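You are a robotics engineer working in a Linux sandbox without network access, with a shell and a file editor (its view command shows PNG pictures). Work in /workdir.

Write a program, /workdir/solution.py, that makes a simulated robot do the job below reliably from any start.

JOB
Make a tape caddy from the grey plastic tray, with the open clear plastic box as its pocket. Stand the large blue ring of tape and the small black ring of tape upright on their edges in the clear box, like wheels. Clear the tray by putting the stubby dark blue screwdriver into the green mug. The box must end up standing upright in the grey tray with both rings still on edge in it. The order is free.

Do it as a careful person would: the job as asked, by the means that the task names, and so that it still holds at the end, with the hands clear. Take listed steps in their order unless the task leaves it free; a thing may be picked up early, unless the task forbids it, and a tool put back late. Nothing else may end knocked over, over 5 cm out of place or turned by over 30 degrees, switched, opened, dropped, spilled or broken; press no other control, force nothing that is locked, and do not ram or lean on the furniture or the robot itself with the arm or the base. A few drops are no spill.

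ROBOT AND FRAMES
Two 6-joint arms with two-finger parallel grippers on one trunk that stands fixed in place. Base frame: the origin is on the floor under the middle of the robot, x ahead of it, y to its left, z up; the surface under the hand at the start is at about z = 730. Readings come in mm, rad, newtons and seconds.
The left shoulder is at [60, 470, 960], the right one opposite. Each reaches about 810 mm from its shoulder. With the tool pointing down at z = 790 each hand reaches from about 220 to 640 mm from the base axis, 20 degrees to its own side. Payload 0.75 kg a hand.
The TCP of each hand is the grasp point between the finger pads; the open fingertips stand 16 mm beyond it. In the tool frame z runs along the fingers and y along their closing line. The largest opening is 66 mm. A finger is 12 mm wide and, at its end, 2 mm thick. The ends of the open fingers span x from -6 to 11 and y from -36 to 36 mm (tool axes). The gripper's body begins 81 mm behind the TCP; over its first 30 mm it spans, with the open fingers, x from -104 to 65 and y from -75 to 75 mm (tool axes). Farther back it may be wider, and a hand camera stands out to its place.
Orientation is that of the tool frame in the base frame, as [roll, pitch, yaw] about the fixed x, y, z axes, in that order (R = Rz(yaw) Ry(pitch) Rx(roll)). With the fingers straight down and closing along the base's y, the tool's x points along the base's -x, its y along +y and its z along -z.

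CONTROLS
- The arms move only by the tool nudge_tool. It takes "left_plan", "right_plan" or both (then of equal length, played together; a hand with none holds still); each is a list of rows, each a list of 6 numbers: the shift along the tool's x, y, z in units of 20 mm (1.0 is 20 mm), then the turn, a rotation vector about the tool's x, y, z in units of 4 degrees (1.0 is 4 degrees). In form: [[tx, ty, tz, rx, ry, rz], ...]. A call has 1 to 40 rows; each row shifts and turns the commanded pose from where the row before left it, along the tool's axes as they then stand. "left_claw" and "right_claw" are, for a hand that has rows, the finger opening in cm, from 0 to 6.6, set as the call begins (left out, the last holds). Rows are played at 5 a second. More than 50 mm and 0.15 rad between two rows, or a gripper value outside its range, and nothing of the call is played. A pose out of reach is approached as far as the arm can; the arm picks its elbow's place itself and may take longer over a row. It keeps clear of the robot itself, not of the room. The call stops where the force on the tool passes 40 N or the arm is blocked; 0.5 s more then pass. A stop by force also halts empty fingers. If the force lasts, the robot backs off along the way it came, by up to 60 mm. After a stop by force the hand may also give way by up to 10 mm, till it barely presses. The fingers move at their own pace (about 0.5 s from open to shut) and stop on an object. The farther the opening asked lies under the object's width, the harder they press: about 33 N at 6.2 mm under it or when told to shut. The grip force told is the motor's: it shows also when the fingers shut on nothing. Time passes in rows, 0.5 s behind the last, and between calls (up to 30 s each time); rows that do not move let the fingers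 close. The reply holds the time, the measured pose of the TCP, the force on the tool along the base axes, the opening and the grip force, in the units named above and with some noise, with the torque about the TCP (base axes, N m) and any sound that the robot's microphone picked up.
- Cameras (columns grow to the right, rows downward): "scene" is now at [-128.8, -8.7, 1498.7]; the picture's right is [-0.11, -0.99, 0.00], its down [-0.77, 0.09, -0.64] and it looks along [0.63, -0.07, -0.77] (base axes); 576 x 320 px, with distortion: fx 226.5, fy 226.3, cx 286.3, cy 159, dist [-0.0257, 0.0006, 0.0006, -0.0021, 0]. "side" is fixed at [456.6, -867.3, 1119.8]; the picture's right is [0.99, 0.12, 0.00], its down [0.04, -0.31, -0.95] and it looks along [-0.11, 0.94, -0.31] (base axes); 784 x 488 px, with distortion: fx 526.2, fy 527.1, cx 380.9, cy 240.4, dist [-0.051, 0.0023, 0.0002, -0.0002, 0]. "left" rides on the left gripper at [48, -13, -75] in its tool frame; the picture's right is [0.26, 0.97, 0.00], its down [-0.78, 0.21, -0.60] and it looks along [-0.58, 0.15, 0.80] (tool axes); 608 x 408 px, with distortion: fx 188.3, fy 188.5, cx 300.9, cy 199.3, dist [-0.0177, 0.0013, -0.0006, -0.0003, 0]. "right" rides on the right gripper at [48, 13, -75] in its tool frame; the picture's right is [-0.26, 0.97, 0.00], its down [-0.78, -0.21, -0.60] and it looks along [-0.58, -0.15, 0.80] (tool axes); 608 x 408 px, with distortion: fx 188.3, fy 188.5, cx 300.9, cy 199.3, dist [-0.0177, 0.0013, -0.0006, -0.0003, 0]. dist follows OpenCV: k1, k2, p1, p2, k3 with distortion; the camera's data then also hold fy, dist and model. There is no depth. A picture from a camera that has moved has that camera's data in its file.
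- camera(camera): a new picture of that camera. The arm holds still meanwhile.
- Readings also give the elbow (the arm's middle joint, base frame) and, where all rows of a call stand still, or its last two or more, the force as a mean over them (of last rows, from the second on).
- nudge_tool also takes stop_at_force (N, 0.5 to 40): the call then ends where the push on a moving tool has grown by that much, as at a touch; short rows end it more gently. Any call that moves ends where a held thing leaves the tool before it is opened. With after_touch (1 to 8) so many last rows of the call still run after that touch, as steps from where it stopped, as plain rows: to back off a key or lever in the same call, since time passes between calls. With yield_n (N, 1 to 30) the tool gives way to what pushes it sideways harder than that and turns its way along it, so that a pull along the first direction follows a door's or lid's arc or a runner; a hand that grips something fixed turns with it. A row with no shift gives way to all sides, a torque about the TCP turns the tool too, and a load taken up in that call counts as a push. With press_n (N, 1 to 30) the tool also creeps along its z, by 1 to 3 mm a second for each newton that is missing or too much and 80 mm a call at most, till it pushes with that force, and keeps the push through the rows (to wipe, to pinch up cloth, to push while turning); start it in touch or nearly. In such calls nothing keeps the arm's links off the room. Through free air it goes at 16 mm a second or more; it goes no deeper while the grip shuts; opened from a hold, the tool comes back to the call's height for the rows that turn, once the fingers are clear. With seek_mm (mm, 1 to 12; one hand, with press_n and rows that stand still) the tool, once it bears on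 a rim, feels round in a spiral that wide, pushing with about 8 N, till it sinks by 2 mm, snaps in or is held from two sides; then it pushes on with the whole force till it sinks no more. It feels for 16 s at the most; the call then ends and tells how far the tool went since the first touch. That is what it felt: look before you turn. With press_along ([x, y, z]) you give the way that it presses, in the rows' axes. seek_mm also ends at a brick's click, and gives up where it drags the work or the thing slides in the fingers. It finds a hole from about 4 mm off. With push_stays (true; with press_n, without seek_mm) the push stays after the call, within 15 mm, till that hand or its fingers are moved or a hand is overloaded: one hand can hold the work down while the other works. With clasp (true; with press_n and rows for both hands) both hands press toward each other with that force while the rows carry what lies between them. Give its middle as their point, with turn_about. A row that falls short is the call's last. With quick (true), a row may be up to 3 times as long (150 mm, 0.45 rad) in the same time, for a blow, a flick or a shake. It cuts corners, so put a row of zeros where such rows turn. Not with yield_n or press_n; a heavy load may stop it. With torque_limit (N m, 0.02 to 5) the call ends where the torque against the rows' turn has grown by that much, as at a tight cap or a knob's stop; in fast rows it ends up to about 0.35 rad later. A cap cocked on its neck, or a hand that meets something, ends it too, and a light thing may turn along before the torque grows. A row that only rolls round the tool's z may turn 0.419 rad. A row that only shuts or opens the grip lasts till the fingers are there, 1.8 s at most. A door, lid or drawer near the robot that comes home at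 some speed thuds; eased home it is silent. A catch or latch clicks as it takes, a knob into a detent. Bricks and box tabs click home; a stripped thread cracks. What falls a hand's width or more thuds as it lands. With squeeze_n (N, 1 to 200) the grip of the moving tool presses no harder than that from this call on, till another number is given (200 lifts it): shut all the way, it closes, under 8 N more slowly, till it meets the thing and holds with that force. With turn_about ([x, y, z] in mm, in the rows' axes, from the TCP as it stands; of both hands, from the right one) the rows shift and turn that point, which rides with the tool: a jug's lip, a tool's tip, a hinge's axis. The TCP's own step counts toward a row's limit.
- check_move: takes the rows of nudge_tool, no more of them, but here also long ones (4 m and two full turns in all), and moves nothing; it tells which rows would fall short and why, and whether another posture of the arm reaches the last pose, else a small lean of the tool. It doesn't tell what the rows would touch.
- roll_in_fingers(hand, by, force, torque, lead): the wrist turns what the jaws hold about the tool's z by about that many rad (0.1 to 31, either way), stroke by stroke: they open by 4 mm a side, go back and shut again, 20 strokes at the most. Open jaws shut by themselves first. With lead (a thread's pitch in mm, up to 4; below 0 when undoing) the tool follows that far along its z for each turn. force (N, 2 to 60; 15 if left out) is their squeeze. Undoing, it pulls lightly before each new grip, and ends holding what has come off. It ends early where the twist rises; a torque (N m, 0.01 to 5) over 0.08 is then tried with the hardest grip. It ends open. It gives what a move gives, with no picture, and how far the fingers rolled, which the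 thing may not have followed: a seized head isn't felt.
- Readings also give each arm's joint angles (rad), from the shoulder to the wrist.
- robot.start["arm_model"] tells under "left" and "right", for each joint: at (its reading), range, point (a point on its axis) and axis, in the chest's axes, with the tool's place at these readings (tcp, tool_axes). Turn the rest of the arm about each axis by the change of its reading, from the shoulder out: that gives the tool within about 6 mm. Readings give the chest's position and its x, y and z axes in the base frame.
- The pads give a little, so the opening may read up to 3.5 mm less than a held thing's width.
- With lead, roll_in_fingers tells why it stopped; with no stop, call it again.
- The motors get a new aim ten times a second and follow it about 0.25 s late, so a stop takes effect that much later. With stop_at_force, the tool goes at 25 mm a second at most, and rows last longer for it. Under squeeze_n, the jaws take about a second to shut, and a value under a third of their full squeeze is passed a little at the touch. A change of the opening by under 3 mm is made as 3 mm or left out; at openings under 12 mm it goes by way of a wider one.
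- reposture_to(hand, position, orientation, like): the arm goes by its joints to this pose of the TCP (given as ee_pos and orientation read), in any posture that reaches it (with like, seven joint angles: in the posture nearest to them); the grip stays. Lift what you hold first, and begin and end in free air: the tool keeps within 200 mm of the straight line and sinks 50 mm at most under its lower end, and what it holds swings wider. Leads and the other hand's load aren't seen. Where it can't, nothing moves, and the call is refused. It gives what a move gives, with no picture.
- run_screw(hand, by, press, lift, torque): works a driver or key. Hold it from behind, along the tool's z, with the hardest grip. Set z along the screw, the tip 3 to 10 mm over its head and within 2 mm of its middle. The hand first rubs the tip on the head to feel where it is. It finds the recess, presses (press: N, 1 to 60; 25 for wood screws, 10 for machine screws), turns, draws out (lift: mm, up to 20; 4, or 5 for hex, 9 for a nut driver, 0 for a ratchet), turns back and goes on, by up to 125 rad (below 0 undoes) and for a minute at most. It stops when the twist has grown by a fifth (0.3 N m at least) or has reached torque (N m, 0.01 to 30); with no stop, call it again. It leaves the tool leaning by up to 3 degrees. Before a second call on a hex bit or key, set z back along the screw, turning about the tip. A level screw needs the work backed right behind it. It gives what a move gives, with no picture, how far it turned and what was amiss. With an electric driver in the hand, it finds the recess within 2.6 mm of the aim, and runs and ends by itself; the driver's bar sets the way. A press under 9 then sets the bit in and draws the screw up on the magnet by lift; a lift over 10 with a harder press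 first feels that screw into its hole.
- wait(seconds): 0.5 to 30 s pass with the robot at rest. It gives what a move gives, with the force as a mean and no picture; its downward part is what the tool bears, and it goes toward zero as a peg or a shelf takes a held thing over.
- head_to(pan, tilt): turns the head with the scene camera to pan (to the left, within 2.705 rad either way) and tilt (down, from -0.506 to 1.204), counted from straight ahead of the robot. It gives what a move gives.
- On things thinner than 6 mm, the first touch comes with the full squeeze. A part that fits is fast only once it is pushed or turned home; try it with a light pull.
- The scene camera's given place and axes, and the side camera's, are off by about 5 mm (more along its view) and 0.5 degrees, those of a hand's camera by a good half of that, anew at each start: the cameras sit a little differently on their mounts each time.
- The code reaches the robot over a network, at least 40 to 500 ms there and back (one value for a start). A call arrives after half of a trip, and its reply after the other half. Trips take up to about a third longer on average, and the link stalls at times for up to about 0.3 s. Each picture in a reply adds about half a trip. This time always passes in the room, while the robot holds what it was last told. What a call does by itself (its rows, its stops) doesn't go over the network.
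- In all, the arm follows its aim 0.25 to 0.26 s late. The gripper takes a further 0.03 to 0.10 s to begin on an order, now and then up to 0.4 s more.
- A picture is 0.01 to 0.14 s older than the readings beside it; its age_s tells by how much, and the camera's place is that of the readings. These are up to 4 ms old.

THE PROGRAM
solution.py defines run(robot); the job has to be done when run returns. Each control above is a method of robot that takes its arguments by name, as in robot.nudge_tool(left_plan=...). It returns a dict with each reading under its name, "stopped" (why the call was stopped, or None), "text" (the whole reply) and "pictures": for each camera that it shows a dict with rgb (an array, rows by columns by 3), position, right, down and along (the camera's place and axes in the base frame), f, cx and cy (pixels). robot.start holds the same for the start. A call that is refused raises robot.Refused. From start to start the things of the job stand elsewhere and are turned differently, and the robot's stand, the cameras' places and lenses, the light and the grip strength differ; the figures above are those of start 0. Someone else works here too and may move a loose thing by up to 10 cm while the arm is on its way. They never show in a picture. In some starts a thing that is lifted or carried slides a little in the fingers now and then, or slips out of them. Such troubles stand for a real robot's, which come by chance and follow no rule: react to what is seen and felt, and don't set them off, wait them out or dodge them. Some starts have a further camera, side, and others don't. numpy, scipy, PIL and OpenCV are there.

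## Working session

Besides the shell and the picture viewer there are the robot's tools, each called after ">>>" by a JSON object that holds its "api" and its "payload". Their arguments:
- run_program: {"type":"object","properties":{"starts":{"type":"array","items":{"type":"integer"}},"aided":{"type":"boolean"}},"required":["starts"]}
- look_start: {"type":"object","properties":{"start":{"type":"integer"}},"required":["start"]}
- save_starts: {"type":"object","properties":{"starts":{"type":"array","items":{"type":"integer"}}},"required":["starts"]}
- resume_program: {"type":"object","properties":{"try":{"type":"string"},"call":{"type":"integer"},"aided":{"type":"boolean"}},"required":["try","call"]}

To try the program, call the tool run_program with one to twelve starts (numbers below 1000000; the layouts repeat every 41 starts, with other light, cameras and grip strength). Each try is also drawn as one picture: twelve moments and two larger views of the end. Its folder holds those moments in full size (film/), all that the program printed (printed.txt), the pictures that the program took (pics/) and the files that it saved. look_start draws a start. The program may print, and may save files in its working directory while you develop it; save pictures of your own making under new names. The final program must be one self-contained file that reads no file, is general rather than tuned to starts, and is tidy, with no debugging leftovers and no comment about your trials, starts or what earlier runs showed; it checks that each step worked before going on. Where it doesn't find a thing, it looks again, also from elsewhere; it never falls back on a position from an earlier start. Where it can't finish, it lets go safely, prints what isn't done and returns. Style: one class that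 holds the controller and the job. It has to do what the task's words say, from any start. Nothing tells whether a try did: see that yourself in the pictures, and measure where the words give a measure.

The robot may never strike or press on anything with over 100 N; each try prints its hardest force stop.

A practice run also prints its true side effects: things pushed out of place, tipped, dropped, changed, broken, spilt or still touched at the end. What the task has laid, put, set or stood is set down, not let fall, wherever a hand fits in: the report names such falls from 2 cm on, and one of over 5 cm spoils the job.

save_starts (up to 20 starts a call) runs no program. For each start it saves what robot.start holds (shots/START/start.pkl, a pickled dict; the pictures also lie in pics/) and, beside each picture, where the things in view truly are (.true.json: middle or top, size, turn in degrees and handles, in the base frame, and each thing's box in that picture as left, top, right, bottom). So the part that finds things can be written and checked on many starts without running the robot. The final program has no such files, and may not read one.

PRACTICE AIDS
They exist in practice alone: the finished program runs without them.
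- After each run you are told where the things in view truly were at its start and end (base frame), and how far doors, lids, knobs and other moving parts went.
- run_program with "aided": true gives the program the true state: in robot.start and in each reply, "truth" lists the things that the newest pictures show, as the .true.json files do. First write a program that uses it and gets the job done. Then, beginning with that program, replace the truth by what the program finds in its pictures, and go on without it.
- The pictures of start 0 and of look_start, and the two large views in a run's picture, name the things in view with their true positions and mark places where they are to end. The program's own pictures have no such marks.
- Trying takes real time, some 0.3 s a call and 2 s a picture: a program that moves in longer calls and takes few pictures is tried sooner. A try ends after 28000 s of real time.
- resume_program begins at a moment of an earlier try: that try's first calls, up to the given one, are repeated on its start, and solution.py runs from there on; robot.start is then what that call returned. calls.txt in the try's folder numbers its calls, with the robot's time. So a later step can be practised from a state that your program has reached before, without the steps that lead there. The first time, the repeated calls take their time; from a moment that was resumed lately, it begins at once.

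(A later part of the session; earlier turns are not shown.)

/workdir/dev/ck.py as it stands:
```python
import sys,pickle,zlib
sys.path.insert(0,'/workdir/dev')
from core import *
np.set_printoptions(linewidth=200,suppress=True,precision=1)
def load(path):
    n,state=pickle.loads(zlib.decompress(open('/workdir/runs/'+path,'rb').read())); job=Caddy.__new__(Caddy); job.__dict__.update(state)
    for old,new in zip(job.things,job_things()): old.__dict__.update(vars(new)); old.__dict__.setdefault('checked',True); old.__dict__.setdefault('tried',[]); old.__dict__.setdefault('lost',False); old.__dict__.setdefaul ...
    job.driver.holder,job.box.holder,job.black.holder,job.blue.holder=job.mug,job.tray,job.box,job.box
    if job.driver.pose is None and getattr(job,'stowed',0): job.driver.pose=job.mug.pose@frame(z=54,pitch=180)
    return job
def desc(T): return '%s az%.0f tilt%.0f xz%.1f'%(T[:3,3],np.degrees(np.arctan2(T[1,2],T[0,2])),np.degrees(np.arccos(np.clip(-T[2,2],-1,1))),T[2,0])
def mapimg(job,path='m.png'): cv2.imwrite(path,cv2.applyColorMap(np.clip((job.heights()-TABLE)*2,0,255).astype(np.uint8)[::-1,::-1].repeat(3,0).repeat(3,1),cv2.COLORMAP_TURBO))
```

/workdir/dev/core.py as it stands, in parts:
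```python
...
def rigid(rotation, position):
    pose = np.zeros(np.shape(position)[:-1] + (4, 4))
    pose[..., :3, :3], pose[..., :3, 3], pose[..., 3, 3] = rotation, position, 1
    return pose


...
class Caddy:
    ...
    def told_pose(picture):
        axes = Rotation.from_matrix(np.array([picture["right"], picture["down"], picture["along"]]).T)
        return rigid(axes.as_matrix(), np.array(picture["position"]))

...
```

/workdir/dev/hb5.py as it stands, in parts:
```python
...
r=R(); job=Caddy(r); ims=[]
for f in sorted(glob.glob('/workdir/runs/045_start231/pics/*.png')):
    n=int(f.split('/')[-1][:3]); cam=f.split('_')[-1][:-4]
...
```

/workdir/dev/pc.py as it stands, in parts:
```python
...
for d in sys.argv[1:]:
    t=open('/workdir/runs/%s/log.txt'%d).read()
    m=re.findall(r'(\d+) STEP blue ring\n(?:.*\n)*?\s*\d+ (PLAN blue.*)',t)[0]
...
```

>>> {"api": "run_program", "payload": {"starts": [312,313,314,315,316,317,318,319,320,321,322,323]}}

```text
start 312: the program ran to its end; ended at 416 s after 171 calls; force stops 0; side effects: none; picture: runs/052_start312/film.png
truly, at the start (base frame, mm): masking tape middle [312.0, -24.0, 742.0], turned 71.0 degrees; spares box top [358.0, -214.0, 734.0], turned -132.0 degrees; insulating tape middle [582.0, -412.0, 739.0], turned 95.0 degrees; stubby screwdriver middle [610.0, -150.0, 750.0], turned 180.0 degrees; mug middle [447.0, 326.0, 777.0], turned -75.0 degrees; spares box middle [358.0, -214.0, 760.0], turned -132.0 degrees; ball tray top [610.0, -150.0, 734.0], turned -90.0 degrees; lid middle [350.0, -450.0, 748.0], turned 180.0 degrees; sponge middle [545.0, 130.0, 746.0]; ball tube cap middle [660.0, 70.0, 868.0], turned 180.0 degrees
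truly, at the end (base frame, mm): masking tape middle [609.0, -160.0, 792.0], turned -174.0 degrees; spares box top [607.0, -145.0, 738.0], turned -2.0 degrees; insulating tape middle [603.0, -129.0, 769.0], turned 177.0 degrees; stubby screwdriver middle [444.0, 350.0, 784.0], turned 85.0 degrees; mug middle [447.0, 325.0, 777.0], turned -75.0 degrees; spares box middle [607.0, -145.0, 764.0], turned -2.0 degrees; ball tray top [610.0, -149.0, 734.0], turned -90.0 degrees; lid middle [350.0, -450.0, 748.0], turned 180.0 degrees
truly, parts that move: space bar slides from 0 (shut) to 1 (open) mm: -0 at the start, -0 to -0 on the way, -0 at the end

start 313: the program ran to its end; ended at 409 s after 172 calls; force stops 0; side effects: none; picture: runs/052_start313/film.png
truly, at the start (base frame, mm): masking tape middle [365.0, 49.0, 742.0], turned 19.0 degrees; spares box top [353.0, -333.0, 734.0], turned 179.0 degrees; insulating tape middle [495.0, -355.0, 739.0], turned 17.0 degrees; stubby screwdriver middle [610.0, -200.0, 750.0], turned 180.0 degrees; mug middle [553.0, 276.0, 777.0], turned 97.0 degrees; spares box middle [353.0, -333.0, 760.0], turned 179.0 degrees; ball tray top [610.0, -200.0, 734.0], turned -90.0 degrees; sponge middle [545.0, 80.0, 746.0]; ball tube cap middle [660.0, 20.0, 868.0], turned 180.0 degrees; lid middle [350.0, -500.0, 748.0], turned 180.0 degrees; ball tube middle [660.0, 20.0, 797.0], turned 180.0 degrees; usb stick middle [586.0, -375.0, 734.0], turned -110.0 degrees; ball tray middle [610.0, -200.0, 746.0], turned -90.0 degrees
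truly, at the end (base frame, mm): masking tape middle [609.0, -208.0, 792.0], turned 178.0 degrees; spares box top [608.0, -198.0, 738.0], turned -3.0 degrees; insulating tape middle [628.0, -182.0, 769.0], turned -2.0 degrees; stubby screwdriver middle [560.0, 263.0, 784.0], turned 62.0 degrees; mug middle [553.0, 276.0, 777.0], turned 97.0 degrees; spares box middle [608.0, -198.0, 764.0], turned -3.0 degrees; ball tray top [610.0, -200.0, 734.0], turned -90.0 degrees; lid middle [350.0, -500.0, 748.0], turned 180.0 degrees
truly, parts that move: top pedestal drawer slides from 0 (shut) to 455 (open) mm: 0 at the start, 0 to 0 on the way, 0 at the end

start 314: the program ran to its end; ended at 400 s after 166 calls; force stops 0; side effects: none; picture: runs/052_start314/film.png
truly, at the start (base frame, mm): masking tape middle [468.0, 37.0, 742.0], turned 169.0 degrees; spares box top [459.0, -180.0, 734.0], turned -75.0 degrees; insulating tape middle [454.0, -420.0, 739.0], turned -110.0 degrees; stubby screwdriver middle [660.0, -250.0, 750.0], turned -180.0 degrees; mug middle [533.0, 232.0, 777.0], turned -63.0 degrees; spares box middle [459.0, -180.0, 760.0], turned -75.0 degrees; ball tray top [660.0, -250.0, 734.0], turned -90.0 degrees; sponge middle [595.0, 30.0, 746.0]; ball tube cap middle [710.0, -30.0, 868.0], turned -180.0 degrees; ball tube middle [710.0, -30.0, 797.0], turned -180.0 degrees
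truly, at the end (base frame, mm): masking tape middle [664.0, -260.0, 792.0], turned -2.0 degrees; spares box top [658.0, -248.0, 738.0], turned -4.0 degrees; insulating tape middle [658.0, -232.0, 769.0], turned -4.0 degrees; stubby screwdriver middle [529.0, 254.0, 783.0], turned 51.0 degrees; mug middle [533.0, 232.0, 777.0], turned -63.0 degrees; spares box middle [658.0, -248.0, 764.0], turned -4.0 degrees; ball tray top [661.0, -249.0, 734.0], turned -90.0 degrees; lid middle [400.0, -550.0, 748.0], turned -180.0 degrees
truly, parts that move: top pedestal drawer slides from 0 (shut) to 455 (open) mm: 0 at the start, 0 to 0 on the way, 0 at the end

start 315: the program ran to its end; ended at 475 s after 184 calls; force stops 0; side effects: none; picture: runs/052_start315/film.png
truly, at the start (base frame, mm): masking tape middle [357.0, 26.0, 742.0], turned 180.0 degrees; spares box top [404.0, -279.0, 734.0], turned -85.0 degrees; insulating tape middle [541.0, -412.0, 739.0], turned -116.0 degrees; stubby screwdriver middle [660.0, -200.0, 750.0], turned 180.0 degrees; mug middle [537.0, 272.0, 777.0], turned 127.0 degrees; spares box middle [404.0, -279.0, 760.0], turned -85.0 degrees; ball tray top [660.0, -200.0, 734.0], turned -90.0 degrees; sponge middle [595.0, 80.0, 746.0]; ball tube cap middle [710.0, 20.0, 868.0], turned 180.0 degrees; ball tube middle [710.0, 20.0, 797.0], turned 180.0 degrees; lid middle [400.0, -500.0, 748.0], turned 180.0 degrees
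truly, at the end (base frame, mm): masking tape middle [659.0, -212.0, 792.0], turned -5.0 degrees; spares box top [656.0, -196.0, 738.0], turned 174.0 degrees; insulating tape middle [654.0, -182.0, 769.0], turned 4.0 degrees; stubby screwdriver middle [550.0, 264.0, 784.0], turned 66.0 degrees; mug middle [537.0, 272.0, 777.0], turned 127.0 degrees; spares box middle [656.0, -196.0, 764.0], turned 174.0 degrees; ball tray top [659.0, -201.0, 734.0], turned -90.0 degrees; lid middle [400.0, -500.0, 748.0], turned 180.0 degrees
truly, parts that move: top pedestal drawer slides from 0 (shut) to 455 (open) mm: 0 at the start, 0 to 0 on the way, 0 at the end

start 316: the program ran to its end; ended at 414 s after 171 calls; force stops 0; side effects: none; picture: runs/052_start316/film.png
truly, at the start (base frame, mm): masking tape middle [349.0, -76.0, 742.0], turned 6.0 degrees; spares box top [357.0, -299.0, 734.0], turned 140.0 degrees; insulating tape middle [525.0, -497.0, 739.0], turned -117.0 degrees; stubby screwdriver middle [610.0, -250.0, 750.0], turned 180.0 degrees; mug middle [504.0, 195.0, 777.0], turned -171.0 degrees; spares box middle [357.0, -299.0, 760.0], turned 140.0 degrees; ball tray top [610.0, -250.0, 734.0], turned -90.0 degrees; sponge middle [545.0, 30.0, 746.0]; ball tube cap middle [660.0, -30.0, 868.0], turned 180.0 degrees; lid middle [350.0, -550.0, 748.0], turned 180.0 degrees; ball tube middle [660.0, -30.0, 797.0], turned 180.0 degrees; usb stick middle [586.0, -425.0, 734.0], turned -110.0 degrees; ball tray middle [610.0, -250.0, 746.0], turned -90.0 degrees
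truly, at the end (base frame, mm): masking tape middle [615.0, -259.0, 792.0], turned -179.0 degrees; spares box top [604.0, -248.0, 738.0], turned -1.0 degrees; insulating tape middle [605.0, -231.0, 769.0], turned 179.0 degrees; stubby screwdriver middle [525.0, 204.0, 783.0], turned 54.0 degrees; mug middle [504.0, 195.0, 777.0], turned -171.0 degrees; spares box middle [604.0, -248.0, 764.0], turned -1.0 degrees; ball tray top [610.0, -251.0, 734.0], turned -90.0 degrees; lid middle [350.0, -550.0, 748.0], turned 180.0 degrees
truly, parts that move: space bar slides from 0 (shut) to 1 (open) mm: -0 at the start, -0 to -0 on the way, -0 at the end

start 317: the program ran to its end; ended at 617 s after 245 calls; force stops 0; side effects: none; picture: runs/052_start317/film.png
truly, at the start (base frame, mm): masking tape middle [437.0, 145.0, 742.0], turned 18.0 degrees; spares box top [356.0, -170.0, 734.0], turned 149.0 degrees; insulating tape middle [516.0, -272.0, 739.0], turned 83.0 degrees; stubby screwdriver middle [660.0, -150.0, 750.0], turned -180.0 degrees; mug middle [599.0, 325.0, 777.0], turned -5.0 degrees; spares box middle [356.0, -170.0, 760.0], turned 149.0 degrees; ball tray top [660.0, -150.0, 734.0], turned -90.0 degrees
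truly, at the end (base frame, mm): masking tape middle [664.0, -155.0, 792.0], turned 176.0 degrees; spares box top [659.0, -141.0, 738.0], turned -7.0 degrees; insulating tape middle [661.0, -129.0, 769.0], turned 178.0 degrees; stubby screwdriver middle [589.0, 335.0, 784.0], turned 58.0 degrees; mug middle [599.0, 325.0, 777.0], turned -5.0 degrees; spares box middle [659.0, -141.0, 764.0], turned -7.0 degrees; ball tray top [659.0, -151.0, 734.0], turned -90.0 degrees; lid middle [400.0, -450.0, 748.0], turned -180.0 degrees
truly, parts that move: top pedestal drawer slides from 0 (shut) to 455 (open) mm: 0 at the start, 0 to 0 on the way, 0 at the end
the screwdriver slipped out of the fingers
the grip missed the screwdriver

start 318: the program ran to its end; ended at 514 s after 190 calls; force stops 0; side effects: none; picture: runs/052_start318/film.png
truly, at the start (base frame, mm): masking tape middle [400.0, 12.0, 742.0], turned 171.0 degrees; spares box top [419.0, -229.0, 734.0], turned -91.0 degrees; insulating tape middle [529.0, -357.0, 739.0], turned 71.0 degrees; stubby screwdriver middle [660.0, -200.0, 750.0], turned -180.0 degrees; mug middle [546.0, 246.0, 777.0], turned 110.0 degrees; spares box middle [419.0, -229.0, 760.0], turned -91.0 degrees; ball tray top [660.0, -200.0, 734.0], turned -90.0 degrees; sponge middle [595.0, 80.0, 746.0]; lid middle [400.0, -500.0, 748.0], turned -180.0 degrees; ball tube cap middle [710.0, 20.0, 868.0], turned -180.0 degrees; ball tube middle [710.0, 20.0, 797.0], turned -180.0 degrees; usb stick middle [636.0, -375.0, 734.0], turned -110.0 degrees
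truly, at the end (base frame, mm): masking tape middle [667.0, -209.0, 792.0], turned 174.0 degrees; spares box top [656.0, -194.0, 738.0], turned -10.0 degrees; insulating tape middle [662.0, -182.0, 769.0], turned -5.0 degrees; stubby screwdriver middle [541.0, 242.0, 782.0], turned 110.0 degrees; mug middle [546.0, 246.0, 777.0], turned 110.0 degrees; spares box middle [656.0, -194.0, 764.0], turned -10.0 degrees; ball tray top [660.0, -200.0, 734.0], turned -90.0 degrees; lid middle [400.0, -500.0, 748.0], turned -180.0 degrees
truly, parts that move: top pedestal drawer slides from 0 (shut) to 455 (open) mm: 0 at the start, 0 to 0 on the way, 0 at the end
the blue ring slipped out of the fingers

start 319: the program ran to its end; ended at 564 s after 208 calls; force stops 0; side effects: none; picture: runs/052_start319/film.png
truly, at the start (base frame, mm): masking tape middle [283.0, 66.0, 742.0], turned -81.0 degrees; spares box top [297.0, -146.0, 734.0], turned 171.0 degrees; insulating tape middle [508.0, -304.0, 739.0], turned -77.0 degrees; stubby screwdriver middle [610.0, -50.0, 750.0], turned 180.0 degrees; mug middle [442.0, 410.0, 777.0], turned -144.0 degrees; spares box middle [297.0, -146.0, 760.0], turned 171.0 degrees; ball tray top [610.0, -50.0, 734.0], turned -90.0 degrees; ball tube cap middle [660.0, 170.0, 868.0], turned 180.0 degrees; sponge middle [545.0, 230.0, 746.0]; ball tube middle [660.0, 170.0, 797.0], turned 180.0 degrees; ball tray middle [610.0, -50.0, 746.0], turned -90.0 degrees; lid middle [350.0, -350.0, 748.0], turned 180.0 degrees
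truly, at the end (base frame, mm): masking tape middle [605.0, -30.0, 794.0], turned 2.0 degrees; spares box top [607.0, -48.0, 738.0], turned 2.0 degrees; insulating tape middle [611.0, -61.0, 769.0], turned 1.0 degrees; stubby screwdriver middle [453.0, 426.0, 783.0], turned 125.0 degrees; mug middle [442.0, 410.0, 777.0], turned -144.0 degrees; spares box middle [607.0, -48.0, 764.0], turned 2.0 degrees; ball tray top [611.0, -50.0, 734.0], turned -90.0 degrees; lid middle [350.0, -350.0, 748.0], turned 180.0 degrees
truly, parts that move: space bar slides from 0 (shut) to 1 (open) mm: -0 at the start, -0 to -0 on the way, -0 at the end
there is no way to set the blue ring down
there is no way to set the blue ring down

start 320: the program ran to its end; ended at 422 s after 183 calls; force stops 0; side effects: none; picture: runs/052_start320/film.png
truly, at the start (base frame, mm): masking tape middle [291.0, -9.0, 742.0], turned 160.0 degrees; spares box top [334.0, -230.0, 734.0], turned 49.0 degrees; insulating tape middle [499.0, -295.0, 739.0], turned -60.0 degrees; stubby screwdriver middle [610.0, -150.0, 750.0], turned 180.0 degrees; mug middle [582.0, 328.0, 777.0], turned -141.0 degrees; spares box middle [334.0, -230.0, 760.0], turned 49.0 degrees; ball tray top [610.0, -150.0, 734.0], turned -90.0 degrees; sponge middle [545.0, 130.0, 746.0]; ball tube cap middle [660.0, 70.0, 868.0], turned 180.0 degrees; lid middle [350.0, -450.0, 748.0], turned 180.0 degrees; usb stick middle [586.0, -325.0, 734.0], turned -110.0 degrees; ball tube middle [660.0, 70.0, 797.0], turned 180.0 degrees; ball tray middle [610.0, -150.0, 746.0], turned -90.0 degrees
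truly, at the end (base frame, mm): masking tape middle [619.0, -160.0, 792.0], turned 4.0 degrees; spares box top [603.0, -149.0, 738.0], turned 180.0 degrees; insulating tape middle [607.0, -134.0, 769.0], turned -180.0 degrees; stubby screwdriver middle [601.0, 346.0, 783.0], turned 67.0 degrees; mug middle [583.0, 329.0, 777.0], turned -142.0 degrees; spares box middle [603.0, -149.0, 764.0], turned 180.0 degrees; ball tray top [609.0, -150.0, 734.0], turned -90.0 degrees; lid middle [350.0, -450.0, 748.0], turned 180.0 degrees
truly, parts that move: top pedestal drawer slides from 0 (shut) to 455 (open) mm: 0 at the start, 0 to 0 on the way, 0 at the end; middle pedestal drawer slides from 0 (shut) to 455 (open) mm: 0 at the start, 0 to 0 on the way, 0 at the end

start 321: the program ran to its end; ended at 525 s after 205 calls; force stops 0; side effects: none; picture: runs/052_start321/film.png
truly, at the start (base frame, mm): masking tape middle [498.0, -22.0, 742.0], turned 96.0 degrees; spares box top [396.0, -321.0, 734.0], turned -31.0 degrees; insulating tape middle [578.0, -406.0, 739.0], turned -101.0 degrees; stubby screwdriver middle [710.0, -250.0, 750.0], turned 180.0 degrees; mug middle [607.0, 231.0, 777.0], turned 157.0 degrees; spares box middle [396.0, -321.0, 760.0], turned -31.0 degrees; ball tray top [710.0, -250.0, 734.0], turned -90.0 degrees; sponge middle [645.0, 30.0, 746.0]; ball tube cap middle [760.0, -30.0, 868.0], turned 180.0 degrees
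truly, at the end (base frame, mm): masking tape middle [706.0, -236.0, 792.0], turned 177.0 degrees; spares box top [703.0, -252.0, 738.0], turned 179.0 degrees; insulating tape middle [710.0, -265.0, 769.0], turned 170.0 degrees; stubby screwdriver middle [630.0, 227.0, 784.0], turned 30.0 degrees; mug middle [607.0, 231.0, 777.0], turned 157.0 degrees; spares box middle [703.0, -252.0, 764.0], turned 179.0 degrees; ball tray top [710.0, -250.0, 734.0], turned -90.0 degrees; lid middle [450.0, -550.0, 748.0], turned 180.0 degrees
truly, parts that move: top pedestal drawer slides from 0 (shut) to 455 (open) mm: 0 at the start, 0 to 0 on the way, 0 at the end; middle pedestal drawer slides from 0 (shut) to 455 (open) mm: 0 at the start, 0 to 0 on the way, 0 at the end

start 322: the program ran to its end; ended at 381 s after 168 calls; force stops 0; side effects: none; picture: runs/052_start322/film.png
truly, at the start (base frame, mm): masking tape middle [331.0, -57.0, 742.0], turned -78.0 degrees; spares box top [356.0, -213.0, 734.0], turned -159.0 degrees; insulating tape middle [492.0, -432.0, 739.0], turned -30.0 degrees; stubby screwdriver middle [610.0, -200.0, 750.0], turned 180.0 degrees; mug middle [572.0, 251.0, 777.0], turned -21.0 degrees; spares box middle [356.0, -213.0, 760.0], turned -159.0 degrees; ball tray top [610.0, -200.0, 734.0], turned -90.0 degrees; sponge middle [545.0, 80.0, 746.0]; ball tube cap middle [660.0, 20.0, 868.0], turned 180.0 degrees
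truly, at the end (base frame, mm): masking tape middle [618.0, -210.0, 792.0], turned -3.0 degrees; spares box top [605.0, -196.0, 738.0], turned -7.0 degrees; insulating tape middle [614.0, -182.0, 769.0], turned -7.0 degrees; stubby screwdriver middle [562.0, 260.0, 783.0], turned 40.0 degrees; mug middle [572.0, 251.0, 777.0], turned -21.0 degrees; spares box middle [605.0, -196.0, 764.0], turned -7.0 degrees; ball tray top [609.0, -202.0, 734.0], turned -90.0 degrees; lid middle [350.0, -500.0, 748.0], turned 180.0 degrees
truly, parts that move: space bar slides from 0 (shut) to 1 (open) mm: -0 at the start, -0 to -0 on the way, -0 at the end

start 323: the program ran to its end; ended at 426 s after 178 calls; force stops 0; side effects: none; picture: runs/052_start323/film.png
truly, at the start (base frame, mm): masking tape middle [355.0, 111.0, 742.0], turned -20.0 degrees; spares box top [279.0, -247.0, 734.0], turned 94.0 degrees; insulating tape middle [507.0, -363.0, 739.0], turned -72.0 degrees; stubby screwdriver middle [610.0, -150.0, 750.0], turned 180.0 degrees; mug middle [587.0, 264.0, 777.0], turned -24.0 degrees; spares box middle [279.0, -247.0, 760.0], turned 94.0 degrees; ball tray top [610.0, -150.0, 734.0], turned -90.0 degrees; ball tube cap middle [660.0, 70.0, 868.0], turned 180.0 degrees; sponge middle [545.0, 130.0, 746.0]; ball tube middle [660.0, 70.0, 797.0], turned 180.0 degrees; ball tray middle [610.0, -150.0, 746.0], turned -90.0 degrees; lid middle [350.0, -450.0, 748.0], turned 180.0 degrees
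truly, at the end (base frame, mm): masking tape middle [605.0, -168.0, 792.0], turned -179.0 degrees; spares box top [603.0, -151.0, 738.0], turned -3.0 degrees; insulating tape middle [605.0, -137.0, 769.0], turned -1.0 degrees; stubby screwdriver middle [578.0, 280.0, 780.0], turned 44.0 degrees; mug middle [587.0, 263.0, 777.0], turned -23.0 degrees; spares box middle [603.0, -151.0, 764.0], turned -3.0 degrees; ball tray top [612.0, -149.0, 734.0], turned -90.0 degrees; lid middle [350.0, -450.0, 748.0], turned 180.0 degrees
truly, parts that move: space bar slides from 0 (shut) to 1 (open) mm: -0 at the start, -0 to -0 on the way, -0 at the end
the screwdriver has moved
```

```bash
cd /workdir/dev; cat > mont.py <<'E'
import sys,glob,cv2,numpy as np
ims=[]
for d in sorted(glob.glob('/workdir/runs/%s_start*'%sys.argv[1])):
    fs=sorted(glob.glob(d+'/film/*.png'))
    big=cv2.imread(d+'/film.png')
    last=sorted(glob.glob(d+'/pics/*_right.png')+glob.glob(d+'/pics/*_left.png'))[-1]
    im=cv2.resize(cv2.imread(last),(456,306),interpolation=cv2.INTER_AREA); cv2.putText(im,d.split('start')[1],(5,296),0,.8,(0,255,255),2); ims.append(im)
while len(ims)%4: ims.append(ims[0]*0)
cv2.imwrite('m.png',np.vstack([np.hstack(ims[i:i+4]) for i in range(0,len(ims),4)]))
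E
python3 mont.py 052; ls ../runs/052_start312/film
```

```text
00_0s.png
01_26s.png
02_54s.png
03_85s.png
04_113s.png
05_136s.png
06_161s.png
07_196s.png
08_238s.png
09_300s.png
10_361s.png
11_416s.png
```

View /workdir/dev/m.png

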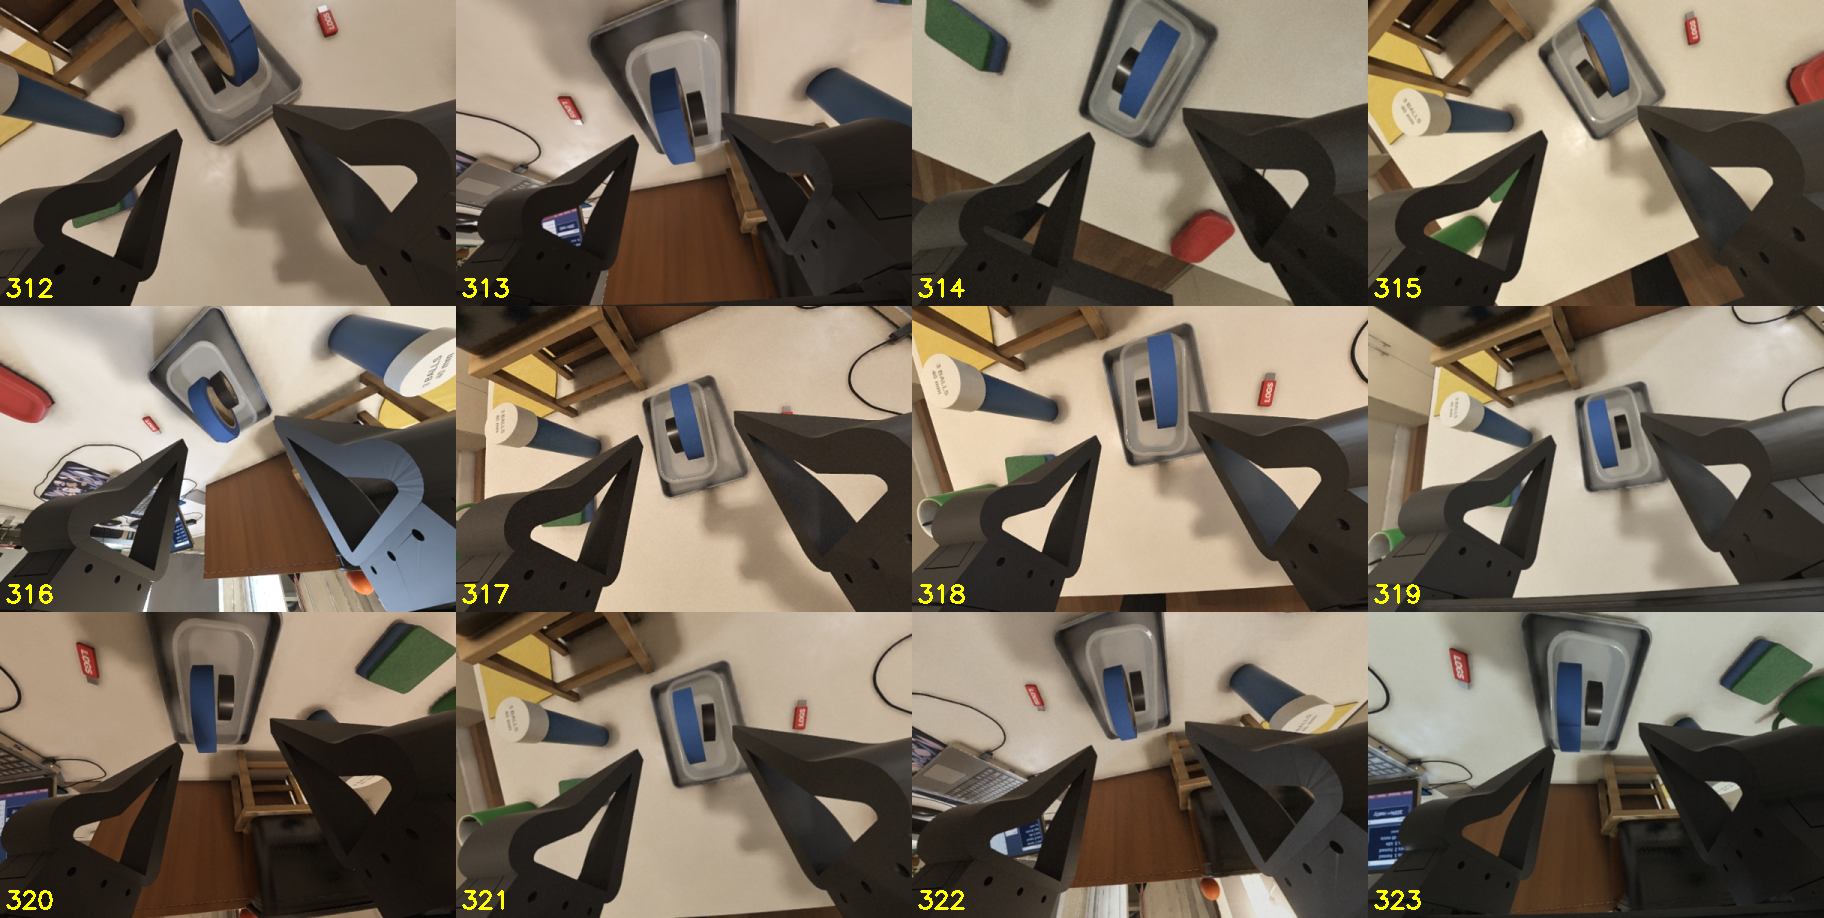

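>>> {"api": "run_program", "payload": {"starts": [324,325,326,327,328,329,330,331,332,333,334,335]}}

```text
start 324: the program ran to its end; ended at 645 s after 269 calls; force stops 0; side effects: none; picture: runs/053_start324/film.png
truly, at the start (base frame, mm): masking tape middle [359.0, 99.0, 742.0], turned 47.0 degrees; spares box top [367.0, -239.0, 734.0], turned 59.0 degrees; insulating tape middle [515.0, -398.0, 739.0], turned 110.0 degrees; stubby screwdriver middle [610.0, -150.0, 750.0], turned 180.0 degrees; mug middle [527.0, 318.0, 777.0], turned -145.0 degrees; spares box middle [367.0, -239.0, 760.0], turned 59.0 degrees; ball tray top [610.0, -150.0, 734.0], turned -90.0 degrees; sponge middle [545.0, 130.0, 746.0]; ball tube cap middle [660.0, 70.0, 868.0], turned 180.0 degrees; ball tube middle [660.0, 70.0, 797.0], turned 180.0 degrees; lid middle [350.0, -450.0, 748.0], turned 180.0 degrees; ball tray middle [610.0, -150.0, 746.0], turned -90.0 degrees
truly, at the end (base frame, mm): masking tape middle [614.0, -152.0, 794.0], turned -179.0 degrees; spares box top [608.0, -144.0, 738.0], turned 180.0 degrees; insulating tape middle [586.0, -128.0, 769.0], turned -178.0 degrees; stubby screwdriver middle [537.0, 337.0, 783.0], turned 103.0 degrees; mug middle [527.0, 318.0, 777.0], turned -145.0 degrees; spares box middle [608.0, -144.0, 764.0], turned 180.0 degrees; ball tray top [614.0, -149.0, 734.0], turned -90.0 degrees; lid middle [350.0, -450.0, 748.0], turned 180.0 degrees
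truly, parts that move: space bar slides from 0 (shut) to 1 (open) mm: -0 at the start, -0 to -0 on the way, -0 at the end
the screwdriver slipped out of the fingers
the screwdriver slipped out of the fingers
the screwdriver slipped out of the fingers
the blue ring slipped out of the fingers
the screwdriver has slid to the fingertips
the screwdriver slipped out of the fingers

start 325: the program ran to its end; ended at 446 s after 180 calls; force stops 0; side effects: none; picture: runs/053_start325/film.png
truly, at the start (base frame, mm): masking tape middle [405.0, -41.0, 742.0], turned -30.0 degrees; spares box top [403.0, -293.0, 734.0], turned -8.0 degrees; insulating tape middle [589.0, -448.0, 739.0], turned -156.0 degrees; stubby screwdriver middle [660.0, -200.0, 750.0], turned -180.0 degrees; mug middle [566.0, 226.0, 777.0], turned -22.0 degrees; spares box middle [403.0, -293.0, 760.0], turned -8.0 degrees; ball tray top [660.0, -200.0, 734.0], turned -90.0 degrees; lid middle [400.0, -500.0, 748.0], turned -180.0 degrees; sponge middle [595.0, 80.0, 746.0]
truly, at the end (base frame, mm): masking tape middle [662.0, -208.0, 792.0], turned -8.0 degrees; spares box top [658.0, -192.0, 738.0], turned 169.0 degrees; insulating tape middle [659.0, -183.0, 769.0], turned -7.0 degrees; stubby screwdriver middle [557.0, 235.0, 784.0], turned 41.0 degrees; mug middle [566.0, 226.0, 777.0], turned -22.0 degrees; spares box middle [658.0, -192.0, 764.0], turned 169.0 degrees; ball tray top [660.0, -201.0, 734.0], turned -90.0 degrees; lid middle [400.0, -500.0, 748.0], turned -180.0 degrees
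truly, parts that move: top pedestal drawer slides from 0 (shut) to 455 (open) mm: 0 at the start, 0 to 0 on the way, 0 at the end; space bar slides from 0 (shut) to 1 (open) mm: -0 at the start, -0 to -0 on the way, -0 at the end

start 326: the program ran to its end; ended at 468 s after 185 calls; force stops 0; side effects: none; picture: runs/053_start326/film.png
truly, at the start (base frame, mm): masking tape middle [350.0, 62.0, 742.0], turned 33.0 degrees; spares box top [385.0, -236.0, 734.0], turned 147.0 degrees; insulating tape middle [433.0, -379.0, 739.0], turned 70.0 degrees; stubby screwdriver middle [610.0, -200.0, 750.0], turned 180.0 degrees; mug middle [460.0, 228.0, 777.0], turned 49.0 degrees; spares box middle [385.0, -236.0, 760.0], turned 147.0 degrees; ball tray top [610.0, -200.0, 734.0], turned -90.0 degrees; sponge middle [545.0, 80.0, 746.0]; ball tube cap middle [660.0, 20.0, 868.0], turned 180.0 degrees
truly, at the end (base frame, mm): masking tape middle [608.0, -210.0, 792.0], turned -180.0 degrees; spares box top [609.0, -198.0, 738.0], turned 1.0 degrees; insulating tape middle [613.0, -184.0, 769.0], turned 1.0 degrees; stubby screwdriver middle [452.0, 221.0, 784.0], turned 71.0 degrees; mug middle [459.0, 228.0, 777.0], turned 49.0 degrees; spares box middle [609.0, -198.0, 764.0], turned 1.0 degrees; ball tray top [611.0, -201.0, 734.0], turned -90.0 degrees; lid middle [350.0, -500.0, 748.0], turned 180.0 degrees
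the screwdriver has moved

start 327: the program ran to its end; ended at 449 s after 177 calls; force stops 0; side effects: none; picture: runs/053_start327/film.png
truly, at the start (base frame, mm): masking tape middle [336.0, -71.0, 742.0], turned 76.0 degrees; spares box top [405.0, -262.0, 734.0], turned -114.0 degrees; insulating tape middle [441.0, -417.0, 739.0], turned -3.0 degrees; stubby screwdriver middle [610.0, -250.0, 750.0], turned -180.0 degrees; mug middle [481.0, 163.0, 777.0], turned 12.0 degrees; spares box middle [405.0, -262.0, 760.0], turned -114.0 degrees; ball tray top [610.0, -250.0, 734.0], turned -90.0 degrees; lid middle [350.0, -550.0, 748.0], turned -180.0 degrees; usb stick middle [586.0, -425.0, 734.0], turned -110.0 degrees; sponge middle [545.0, 30.0, 746.0]; ball tray middle [610.0, -250.0, 746.0], turned -90.0 degrees; ball tube cap middle [660.0, -30.0, 868.0], turned -180.0 degrees; ball tube middle [660.0, -30.0, 797.0], turned -180.0 degrees
truly, at the end (base frame, mm): masking tape middle [608.0, -270.0, 794.0], turned 176.0 degrees; spares box top [610.0, -251.0, 738.0], turned -3.0 degrees; insulating tape middle [617.0, -239.0, 769.0], turned -3.0 degrees; stubby screwdriver middle [456.0, 153.0, 784.0], turned -142.0 degrees; mug middle [480.0, 163.0, 777.0], turned 12.0 degrees; spares box middle [610.0, -251.0, 764.0], turned -3.0 degrees; ball tray top [610.0, -251.0, 734.0], turned -90.0 degrees; lid middle [350.0, -550.0, 748.0], turned -180.0 degrees
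truly, parts that move: glue gun trigger slides from 0 (shut) to 7 (open) mm: -0 at the start, -0 to -0 on the way, -0 at the end

start 328: the program ran to its end; ended at 401 s after 173 calls; force stops 0; side effects: none; picture: runs/053_start328/film.png
truly, at the start (base frame, mm): masking tape middle [373.0, -71.0, 742.0], turned -7.0 degrees; spares box top [298.0, -250.0, 734.0], turned 57.0 degrees; insulating tape middle [502.0, -343.0, 739.0], turned -41.0 degrees; stubby screwdriver middle [610.0, -200.0, 750.0], turned -180.0 degrees; mug middle [494.0, 271.0, 777.0], turned -113.0 degrees; spares box middle [298.0, -250.0, 760.0], turned 57.0 degrees; ball tray top [610.0, -200.0, 734.0], turned -90.0 degrees; sponge middle [545.0, 80.0, 746.0]; ball tube cap middle [660.0, 20.0, 868.0], turned -180.0 degrees; lid middle [350.0, -500.0, 748.0], turned -180.0 degrees; ball tube middle [660.0, 20.0, 797.0], turned -180.0 degrees; usb stick middle [586.0, -375.0, 734.0], turned -110.0 degrees
truly, at the end (base frame, mm): masking tape middle [602.0, -215.0, 794.0], turned 180.0 degrees; spares box top [605.0, -198.0, 738.0], turned -178.0 degrees; insulating tape middle [608.0, -181.0, 769.0], turned -178.0 degrees; stubby screwdriver middle [500.0, 294.0, 783.0], turned 95.0 degrees; mug middle [494.0, 271.0, 777.0], turned -113.0 degrees; spares box middle [605.0, -198.0, 764.0], turned -178.0 degrees; ball tray top [610.0, -201.0, 734.0], turned -90.0 degrees; lid middle [350.0, -500.0, 748.0], turned -180.0 degrees
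truly, parts that move: top pedestal drawer slides from 0 (shut) to 455 (open) mm: 0 at the start, 0 to 0 on the way, 0 at the end; middle pedestal drawer slides from 0 (shut) to 455 (open) mm: 0 at the start, 0 to 0 on the way, 0 at the end

start 329: the program ran to its end; ended at 912 s after 354 calls; force stops 0; side effects: mug tipped; mug was pushed out of place; picture: runs/053_start329/film.png
truly, at the start (base frame, mm): masking tape middle [466.0, -44.0, 742.0], turned -12.0 degrees; spares box top [472.0, -245.0, 734.0], turned 89.0 degrees; insulating tape middle [545.0, -378.0, 739.0], turned 6.0 degrees; stubby screwdriver middle [660.0, -200.0, 750.0], turned 180.0 degrees; mug middle [493.0, 242.0, 777.0], turned -153.0 degrees; spares box middle [472.0, -245.0, 760.0], turned 89.0 degrees; ball tray top [660.0, -200.0, 734.0], turned -90.0 degrees; sponge middle [595.0, 80.0, 746.0]; ball tube cap middle [710.0, 20.0, 868.0], turned 180.0 degrees; ball tube middle [710.0, 20.0, 797.0], turned 180.0 degrees
truly, at the end (base frame, mm): masking tape middle [659.0, -241.0, 792.0], turned 169.0 degrees; spares box top [668.0, -223.0, 738.0], turned 173.0 degrees; insulating tape middle [670.0, -210.0, 769.0], turned 175.0 degrees; stubby screwdriver middle [388.0, 113.0, 746.0], turned -78.0 degrees; mug middle [473.0, 174.0, 761.0], turned 151.0 degrees; spares box middle [668.0, -223.0, 764.0], turned 173.0 degrees; ball tray top [663.0, -199.0, 734.0], turned -90.0 degrees; lid middle [400.0, -500.0, 748.0], turned 180.0 degrees
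truly, parts that move: top pedestal drawer slides from 0 (shut) to 455 (open) mm: 0 at the start, 0 to 0 on the way, 0 at the end; middle pedestal drawer slides from 0 (shut) to 455 (open) mm: 0 at the start, 0 to 0 on the way, 0 at the end; space bar slides from 0 (shut) to 1 (open) mm: -0 at the start, -0 to -0 on the way, -0 at the end
the screwdriver slipped out of the fingers
there is no way to set the screwdriver down
there is no way to set the screwdriver down
not done: the screwdriver is not seen to stand in the mug

start 330: the program ran to its end; ended at 929 s after 303 calls; force stops 0; side effects: none; picture: runs/053_start330/film.png
truly, at the start (base frame, mm): masking tape middle [356.0, -128.0, 742.0], turned 95.0 degrees; spares box top [320.0, -395.0, 734.0], turned 18.0 degrees; insulating tape middle [496.0, -394.0, 739.0], turned 116.0 degrees; stubby screwdriver middle [610.0, -250.0, 750.0], turned 180.0 degrees; mug middle [548.0, 200.0, 777.0], turned 80.0 degrees; spares box middle [320.0, -395.0, 760.0], turned 18.0 degrees; ball tray top [610.0, -250.0, 734.0], turned -90.0 degrees; lid middle [350.0, -550.0, 748.0], turned 180.0 degrees; usb stick middle [586.0, -425.0, 734.0], turned -110.0 degrees
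truly, at the end (base frame, mm): masking tape middle [606.0, -265.0, 794.0], turned 178.0 degrees; spares box top [604.0, -249.0, 738.0], turned 180.0 degrees; insulating tape middle [608.0, -234.0, 769.0], turned 0.0 degrees; stubby screwdriver middle [584.0, 215.0, 776.0], turned -146.0 degrees; mug middle [548.0, 200.0, 777.0], turned 80.0 degrees; spares box middle [604.0, -249.0, 764.0], turned 180.0 degrees; ball tray top [609.0, -251.0, 734.0], turned -90.0 degrees; lid middle [350.0, -550.0, 748.0], turned 180.0 degrees
truly, parts that move: space bar slides from 0 (shut) to 1 (open) mm: -0 at the start, -0 to -0 on the way, -0 at the end; laptop lid turns from 0 (shut) to 135 (open) degrees: 122.3 at the start, 122.3 to 122.3 on the way, 122.3 at the end
the screwdriver slipped out of the fingers
there is no way to move the screwdriver
not done: the screwdriver is not seen to stand in the mug

start 331: the program ran to its end; ended at 448 s after 187 calls; force stops 0; side effects: none; picture: runs/053_start331/film.png
truly, at the start (base frame, mm): masking tape middle [367.0, -42.0, 742.0], turned -169.0 degrees; spares box top [385.0, -282.0, 734.0], turned -178.0 degrees; insulating tape middle [503.0, -388.0, 739.0], turned -114.0 degrees; stubby screwdriver middle [610.0, -150.0, 750.0], turned 180.0 degrees; mug middle [468.0, 299.0, 777.0], turned -22.0 degrees; spares box middle [385.0, -282.0, 760.0], turned -178.0 degrees; ball tray top [610.0, -150.0, 734.0], turned -90.0 degrees; ball tube cap middle [660.0, 70.0, 868.0], turned 180.0 degrees; sponge middle [545.0, 130.0, 746.0]; ball tube middle [660.0, 70.0, 797.0], turned 180.0 degrees; ball tray middle [610.0, -150.0, 746.0], turned -90.0 degrees
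truly, at the end (base frame, mm): masking tape middle [614.0, -158.0, 792.0], turned -1.0 degrees; spares box top [607.0, -146.0, 738.0], turned -2.0 degrees; insulating tape middle [618.0, -131.0, 769.0], turned 178.0 degrees; stubby screwdriver middle [449.0, 312.0, 783.0], turned 100.0 degrees; mug middle [468.0, 299.0, 777.0], turned -22.0 degrees; spares box middle [607.0, -146.0, 764.0], turned -2.0 degrees; ball tray top [610.0, -151.0, 734.0], turned -90.0 degrees; lid middle [350.0, -450.0, 748.0], turned 180.0 degrees
truly, parts that move: space bar slides from 0 (shut) to 1 (open) mm: -0 at the start, -0 to -0 on the way, -0 at the end
the box is not where it was

start 332: the program ran to its end; ended at 460 s after 181 calls; force stops 0; side effects: none; picture: runs/053_start332/film.png
truly, at the start (base frame, mm): masking tape middle [363.0, -60.0, 742.0], turned -8.0 degrees; spares box top [418.0, -317.0, 734.0], turned 129.0 degrees; insulating tape middle [554.0, -397.0, 739.0], turned 88.0 degrees; stubby screwdriver middle [660.0, -200.0, 750.0], turned -180.0 degrees; mug middle [570.0, 249.0, 777.0], turned -6.0 degrees; spares box middle [418.0, -317.0, 760.0], turned 129.0 degrees; ball tray top [660.0, -200.0, 734.0], turned -90.0 degrees; sponge middle [595.0, 80.0, 746.0]; ball tube cap middle [710.0, 20.0, 868.0], turned -180.0 degrees; ball tube middle [710.0, 20.0, 797.0], turned -180.0 degrees; lid middle [400.0, -500.0, 748.0], turned -180.0 degrees
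truly, at the end (base frame, mm): masking tape middle [659.0, -211.0, 792.0], turned 175.0 degrees; spares box top [657.0, -195.0, 738.0], turned -7.0 degrees; insulating tape middle [658.0, -185.0, 769.0], turned 177.0 degrees; stubby screwdriver middle [558.0, 255.0, 784.0], turned 48.0 degrees; mug middle [570.0, 249.0, 777.0], turned -6.0 degrees; spares box middle [657.0, -195.0, 764.0], turned -7.0 degrees; ball tray top [660.0, -200.0, 734.0], turned -90.0 degrees; lid middle [400.0, -500.0, 748.0], turned -180.0 degrees
truly, parts that move: top pedestal drawer slides from 0 (shut) to 455 (open) mm: 0 at the start, 0 to 0 on the way, 0 at the end
the screwdriver has moved

start 333: the program ran to its end; ended at 449 s after 190 calls; force stops 0; side effects: none; picture: runs/053_start333/film.png
truly, at the start (base frame, mm): masking tape middle [364.0, 10.0, 742.0], turned -22.0 degrees; spares box top [411.0, -330.0, 734.0], turned 114.0 degrees; insulating tape middle [586.0, -450.0, 739.0], turned -86.0 degrees; stubby screwdriver middle [660.0, -200.0, 750.0], turned -180.0 degrees; mug middle [574.0, 236.0, 777.0], turned -94.0 degrees; spares box middle [411.0, -330.0, 760.0], turned 114.0 degrees; ball tray top [660.0, -200.0, 734.0], turned -90.0 degrees; lid middle [400.0, -500.0, 748.0], turned -180.0 degrees; sponge middle [595.0, 80.0, 746.0]; usb stick middle [636.0, -375.0, 734.0], turned -110.0 degrees
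truly, at the end (base frame, mm): masking tape middle [657.0, -208.0, 792.0], turned 176.0 degrees; spares box top [660.0, -197.0, 738.0], turned -4.0 degrees; insulating tape middle [657.0, -182.0, 769.0], turned 176.0 degrees; stubby screwdriver middle [581.0, 257.0, 784.0], turned 48.0 degrees; mug middle [574.0, 236.0, 777.0], turned -94.0 degrees; spares box middle [660.0, -197.0, 764.0], turned -4.0 degrees; ball tray top [660.0, -201.0, 734.0], turned -90.0 degrees; lid middle [400.0, -500.0, 748.0], turned -180.0 degrees
truly, parts that move: top pedestal drawer slides from 0 (shut) to 455 (open) mm: 0 at the start, 0 to 0 on the way, 0 at the end; space bar slides from 0 (shut) to 1 (open) mm: -0 at the start, -0 to -0 on the way, -0 at the end
something is in the way of the black ring

start 334: the program ran to its end; ended at 501 s after 183 calls; force stops 0; side effects: none; picture: runs/053_start334/film.png
truly, at the start (base frame, mm): masking tape middle [444.0, 79.0, 742.0], turned 89.0 degrees; spares box top [365.0, -247.0, 734.0], turned 100.0 degrees; insulating tape middle [536.0, -449.0, 739.0], turned 75.0 degrees; stubby screwdriver middle [660.0, -200.0, 750.0], turned 180.0 degrees; mug middle [574.0, 229.0, 777.0], turned 171.0 degrees; spares box middle [365.0, -247.0, 760.0], turned 100.0 degrees; ball tray top [660.0, -200.0, 734.0], turned -90.0 degrees; sponge middle [595.0, 80.0, 746.0]; ball tube cap middle [710.0, 20.0, 868.0], turned 180.0 degrees; ball tube middle [710.0, 20.0, 797.0], turned 180.0 degrees
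truly, at the end (base frame, mm): masking tape middle [663.0, -212.0, 792.0], turned -4.0 degrees; spares box top [657.0, -197.0, 738.0], turned -4.0 degrees; insulating tape middle [666.0, -183.0, 769.0], turned 178.0 degrees; stubby screwdriver middle [601.0, 232.0, 784.0], turned 42.0 degrees; mug middle [574.0, 228.0, 777.0], turned 172.0 degrees; spares box middle [657.0, -197.0, 764.0], turned -4.0 degrees; ball tray top [660.0, -201.0, 734.0], turned -90.0 degrees; lid middle [400.0, -500.0, 748.0], turned 180.0 degrees
truly, parts that move: top pedestal drawer slides from 0 (shut) to 455 (open) mm: 0 at the start, 0 to 0 on the way, 0 at the end; space bar slides from 0 (shut) to 1 (open) mm: -0 at the start, -0 to -0 on the way, -0 at the end

start 335: the program ran to its end; ended at 429 s after 179 calls; force stops 0; side effects: none; picture: runs/053_start335/film.png
truly, at the start (base frame, mm): masking tape middle [338.0, 87.0, 742.0], turned -145.0 degrees; spares box top [356.0, -195.0, 734.0], turned -12.0 degrees; insulating tape middle [579.0, -401.0, 739.0], turned 44.0 degrees; stubby screwdriver middle [610.0, -150.0, 750.0], turned 180.0 degrees; mug middle [499.0, 303.0, 777.0], turned 158.0 degrees; spares box middle [356.0, -195.0, 760.0], turned -12.0 degrees; ball tray top [610.0, -150.0, 734.0], turned -90.0 degrees; sponge middle [545.0, 130.0, 746.0]; ball tube cap middle [660.0, 70.0, 868.0], turned 180.0 degrees; ball tube middle [660.0, 70.0, 797.0], turned 180.0 degrees; ball tray middle [610.0, -150.0, 746.0], turned -90.0 degrees
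truly, at the end (base frame, mm): masking tape middle [610.0, -161.0, 794.0], turned -1.0 degrees; spares box top [606.0, -146.0, 738.0], turned 178.0 degrees; insulating tape middle [642.0, -134.0, 769.0], turned 178.0 degrees; stubby screwdriver middle [514.0, 306.0, 784.0], turned 98.0 degrees; mug middle [499.0, 302.0, 777.0], turned 158.0 degrees; spares box middle [606.0, -146.0, 764.0], turned 178.0 degrees; ball tray top [609.0, -151.0, 734.0], turned -90.0 degrees; lid middle [350.0, -450.0, 748.0], turned 180.0 degrees
truly, parts that move: space bar slides from 0 (shut) to 1 (open) mm: -0 at the start, -0 to -0 on the way, -0 at the end
the screwdriver has moved
```

```bash
cd /workdir/dev; cat > mp.py <<'E'
import sys,glob,cv2,numpy as np,json,os
from ck import *
d='/workdir/runs/%s/'%sys.argv[1]; a,b=int(sys.argv[2]),int(sys.argv[3])
fs=[f for f in sorted(glob.glob(d+'pics/*.png')) if not os.path.basename(f).startswith('000')]
calls=[l.split() for l in open(d+'calls.txt')]; cams=[(c[0],c[1]) for c in calls if c[-1]=='camera']
ims=[]
for f,c in list(zip(fs,cams))[a:b]:
    n=os.path.basename(f)[:-4]; im=cv2.resize(cv2.imread(f),(456,306),interpolation=cv2.INTER_AREA); cv2.putText(im,'call %s %ss'%c,(5,296),0,.6,(0,255,255),2); ims.append(im)
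    p=json.load(open(f[:-3]+'json')); C=Caddy.told_pose(p); s=1 if 'right' in n else -1
    M=rigid(Rotation.from_matrix(np.array([[-0.26*s,0.97,0],[-0.78,-0.21*s,-0.6],[-0.58,-0.15*s,0.8]]).T).as_matrix(),np.array([48,13*s,-75.]))
    print(c,n,desc(C@inv(M)))
while len(ims)%4: ims.append(ims[0]*0)
cv2.imwrite('m.png',np.vstack([np.hstack(ims[i:i+4]) for i in range(0,len(ims),4)])); print(len(fs),len(cams))
E
python3 mp.py 053_start329 11 35
```

```text
('30', '99.0') 041_right [ 632.1 -216.8  826.8] az13 tilt36 xz-0.6
('32', '101.3') 043_right [ 662.1 -211.4  781.3] az12 tilt36 xz-0.6
('37', '108.4') 049_right [ 685.7 -205.4  787.3] az12 tilt35 xz-0.6
('39', '118.6') 052_right [ 355.8 -143.   780.3] az-93 tilt31 xz-0.5
('46', '132.0') 060_right [ 357.2 -129.   854.6] az-94 tilt31 xz-0.5
('50', '146.8') 066_left [363.  -40.7 836.8] az-89 tilt32 xz0.5
('52', '148.9') 068_left [360.  -68.3 788.4] az-89 tilt32 xz0.5
('59', '166.6') 077_left [327.2 -84.7 943.8] az-68 tilt18 xz-0.3
('61', '170.3') 079_left [355.2 -44.7 852.4] az-88 tilt33 xz-0.5
('66', '175.8') 085_left [359.3 -66.9 794.9] az-90 tilt32 xz-0.5
('71', '183.0') 090_left [359.1 -86.5 801.4] az-89 tilt32 xz-0.5
('73', '191.0') 093_left [509.  263.5 927.9] az45 tilt68 xz0.9
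('75', '195.9') 095_left [433.4 149.1 886.7] az-5 tilt30 xz0.5
('77', '202.9') 098_left [422.4 161.2 879.8] az101 tilt27 xz0.4
('80', '216.2') 102_left [430.3 184.3 940.4] az-85 tilt3 xz0.1
('82', '224.2') 104_scene [ -70.1  -14.2 1430.1] az-6 tilt75 xz0.9
('84', '230.7') 106_left [493.7 149.9 940. ] az-94 tilt3 xz0.0
('86', '237.8') 109_left [601.4 291.3 893.4] az-80 tilt18 xz0.3
('89', '249.9') 112_left [411.4 244.4 903.8] az-69 tilt3 xz-0.1
('91', '257.0') 115_left [520.5 192.8 940. ] az-11 tilt16 xz0.3
('93', '259.9') 117_left [540.5 222.9 939.4] az-69 tilt3 xz0.0
('95', '264.1') 119_left [343.3 193.8 900.2] az-78 tilt3 xz0.0
('97', '267.9') 121_left [361.6  21.2 937.1] az32 tilt13 xz0.2
('100', '283.6') 125_left [449.5  -1.3 893.1] az-80 tilt33 xz0.5
127 127
```

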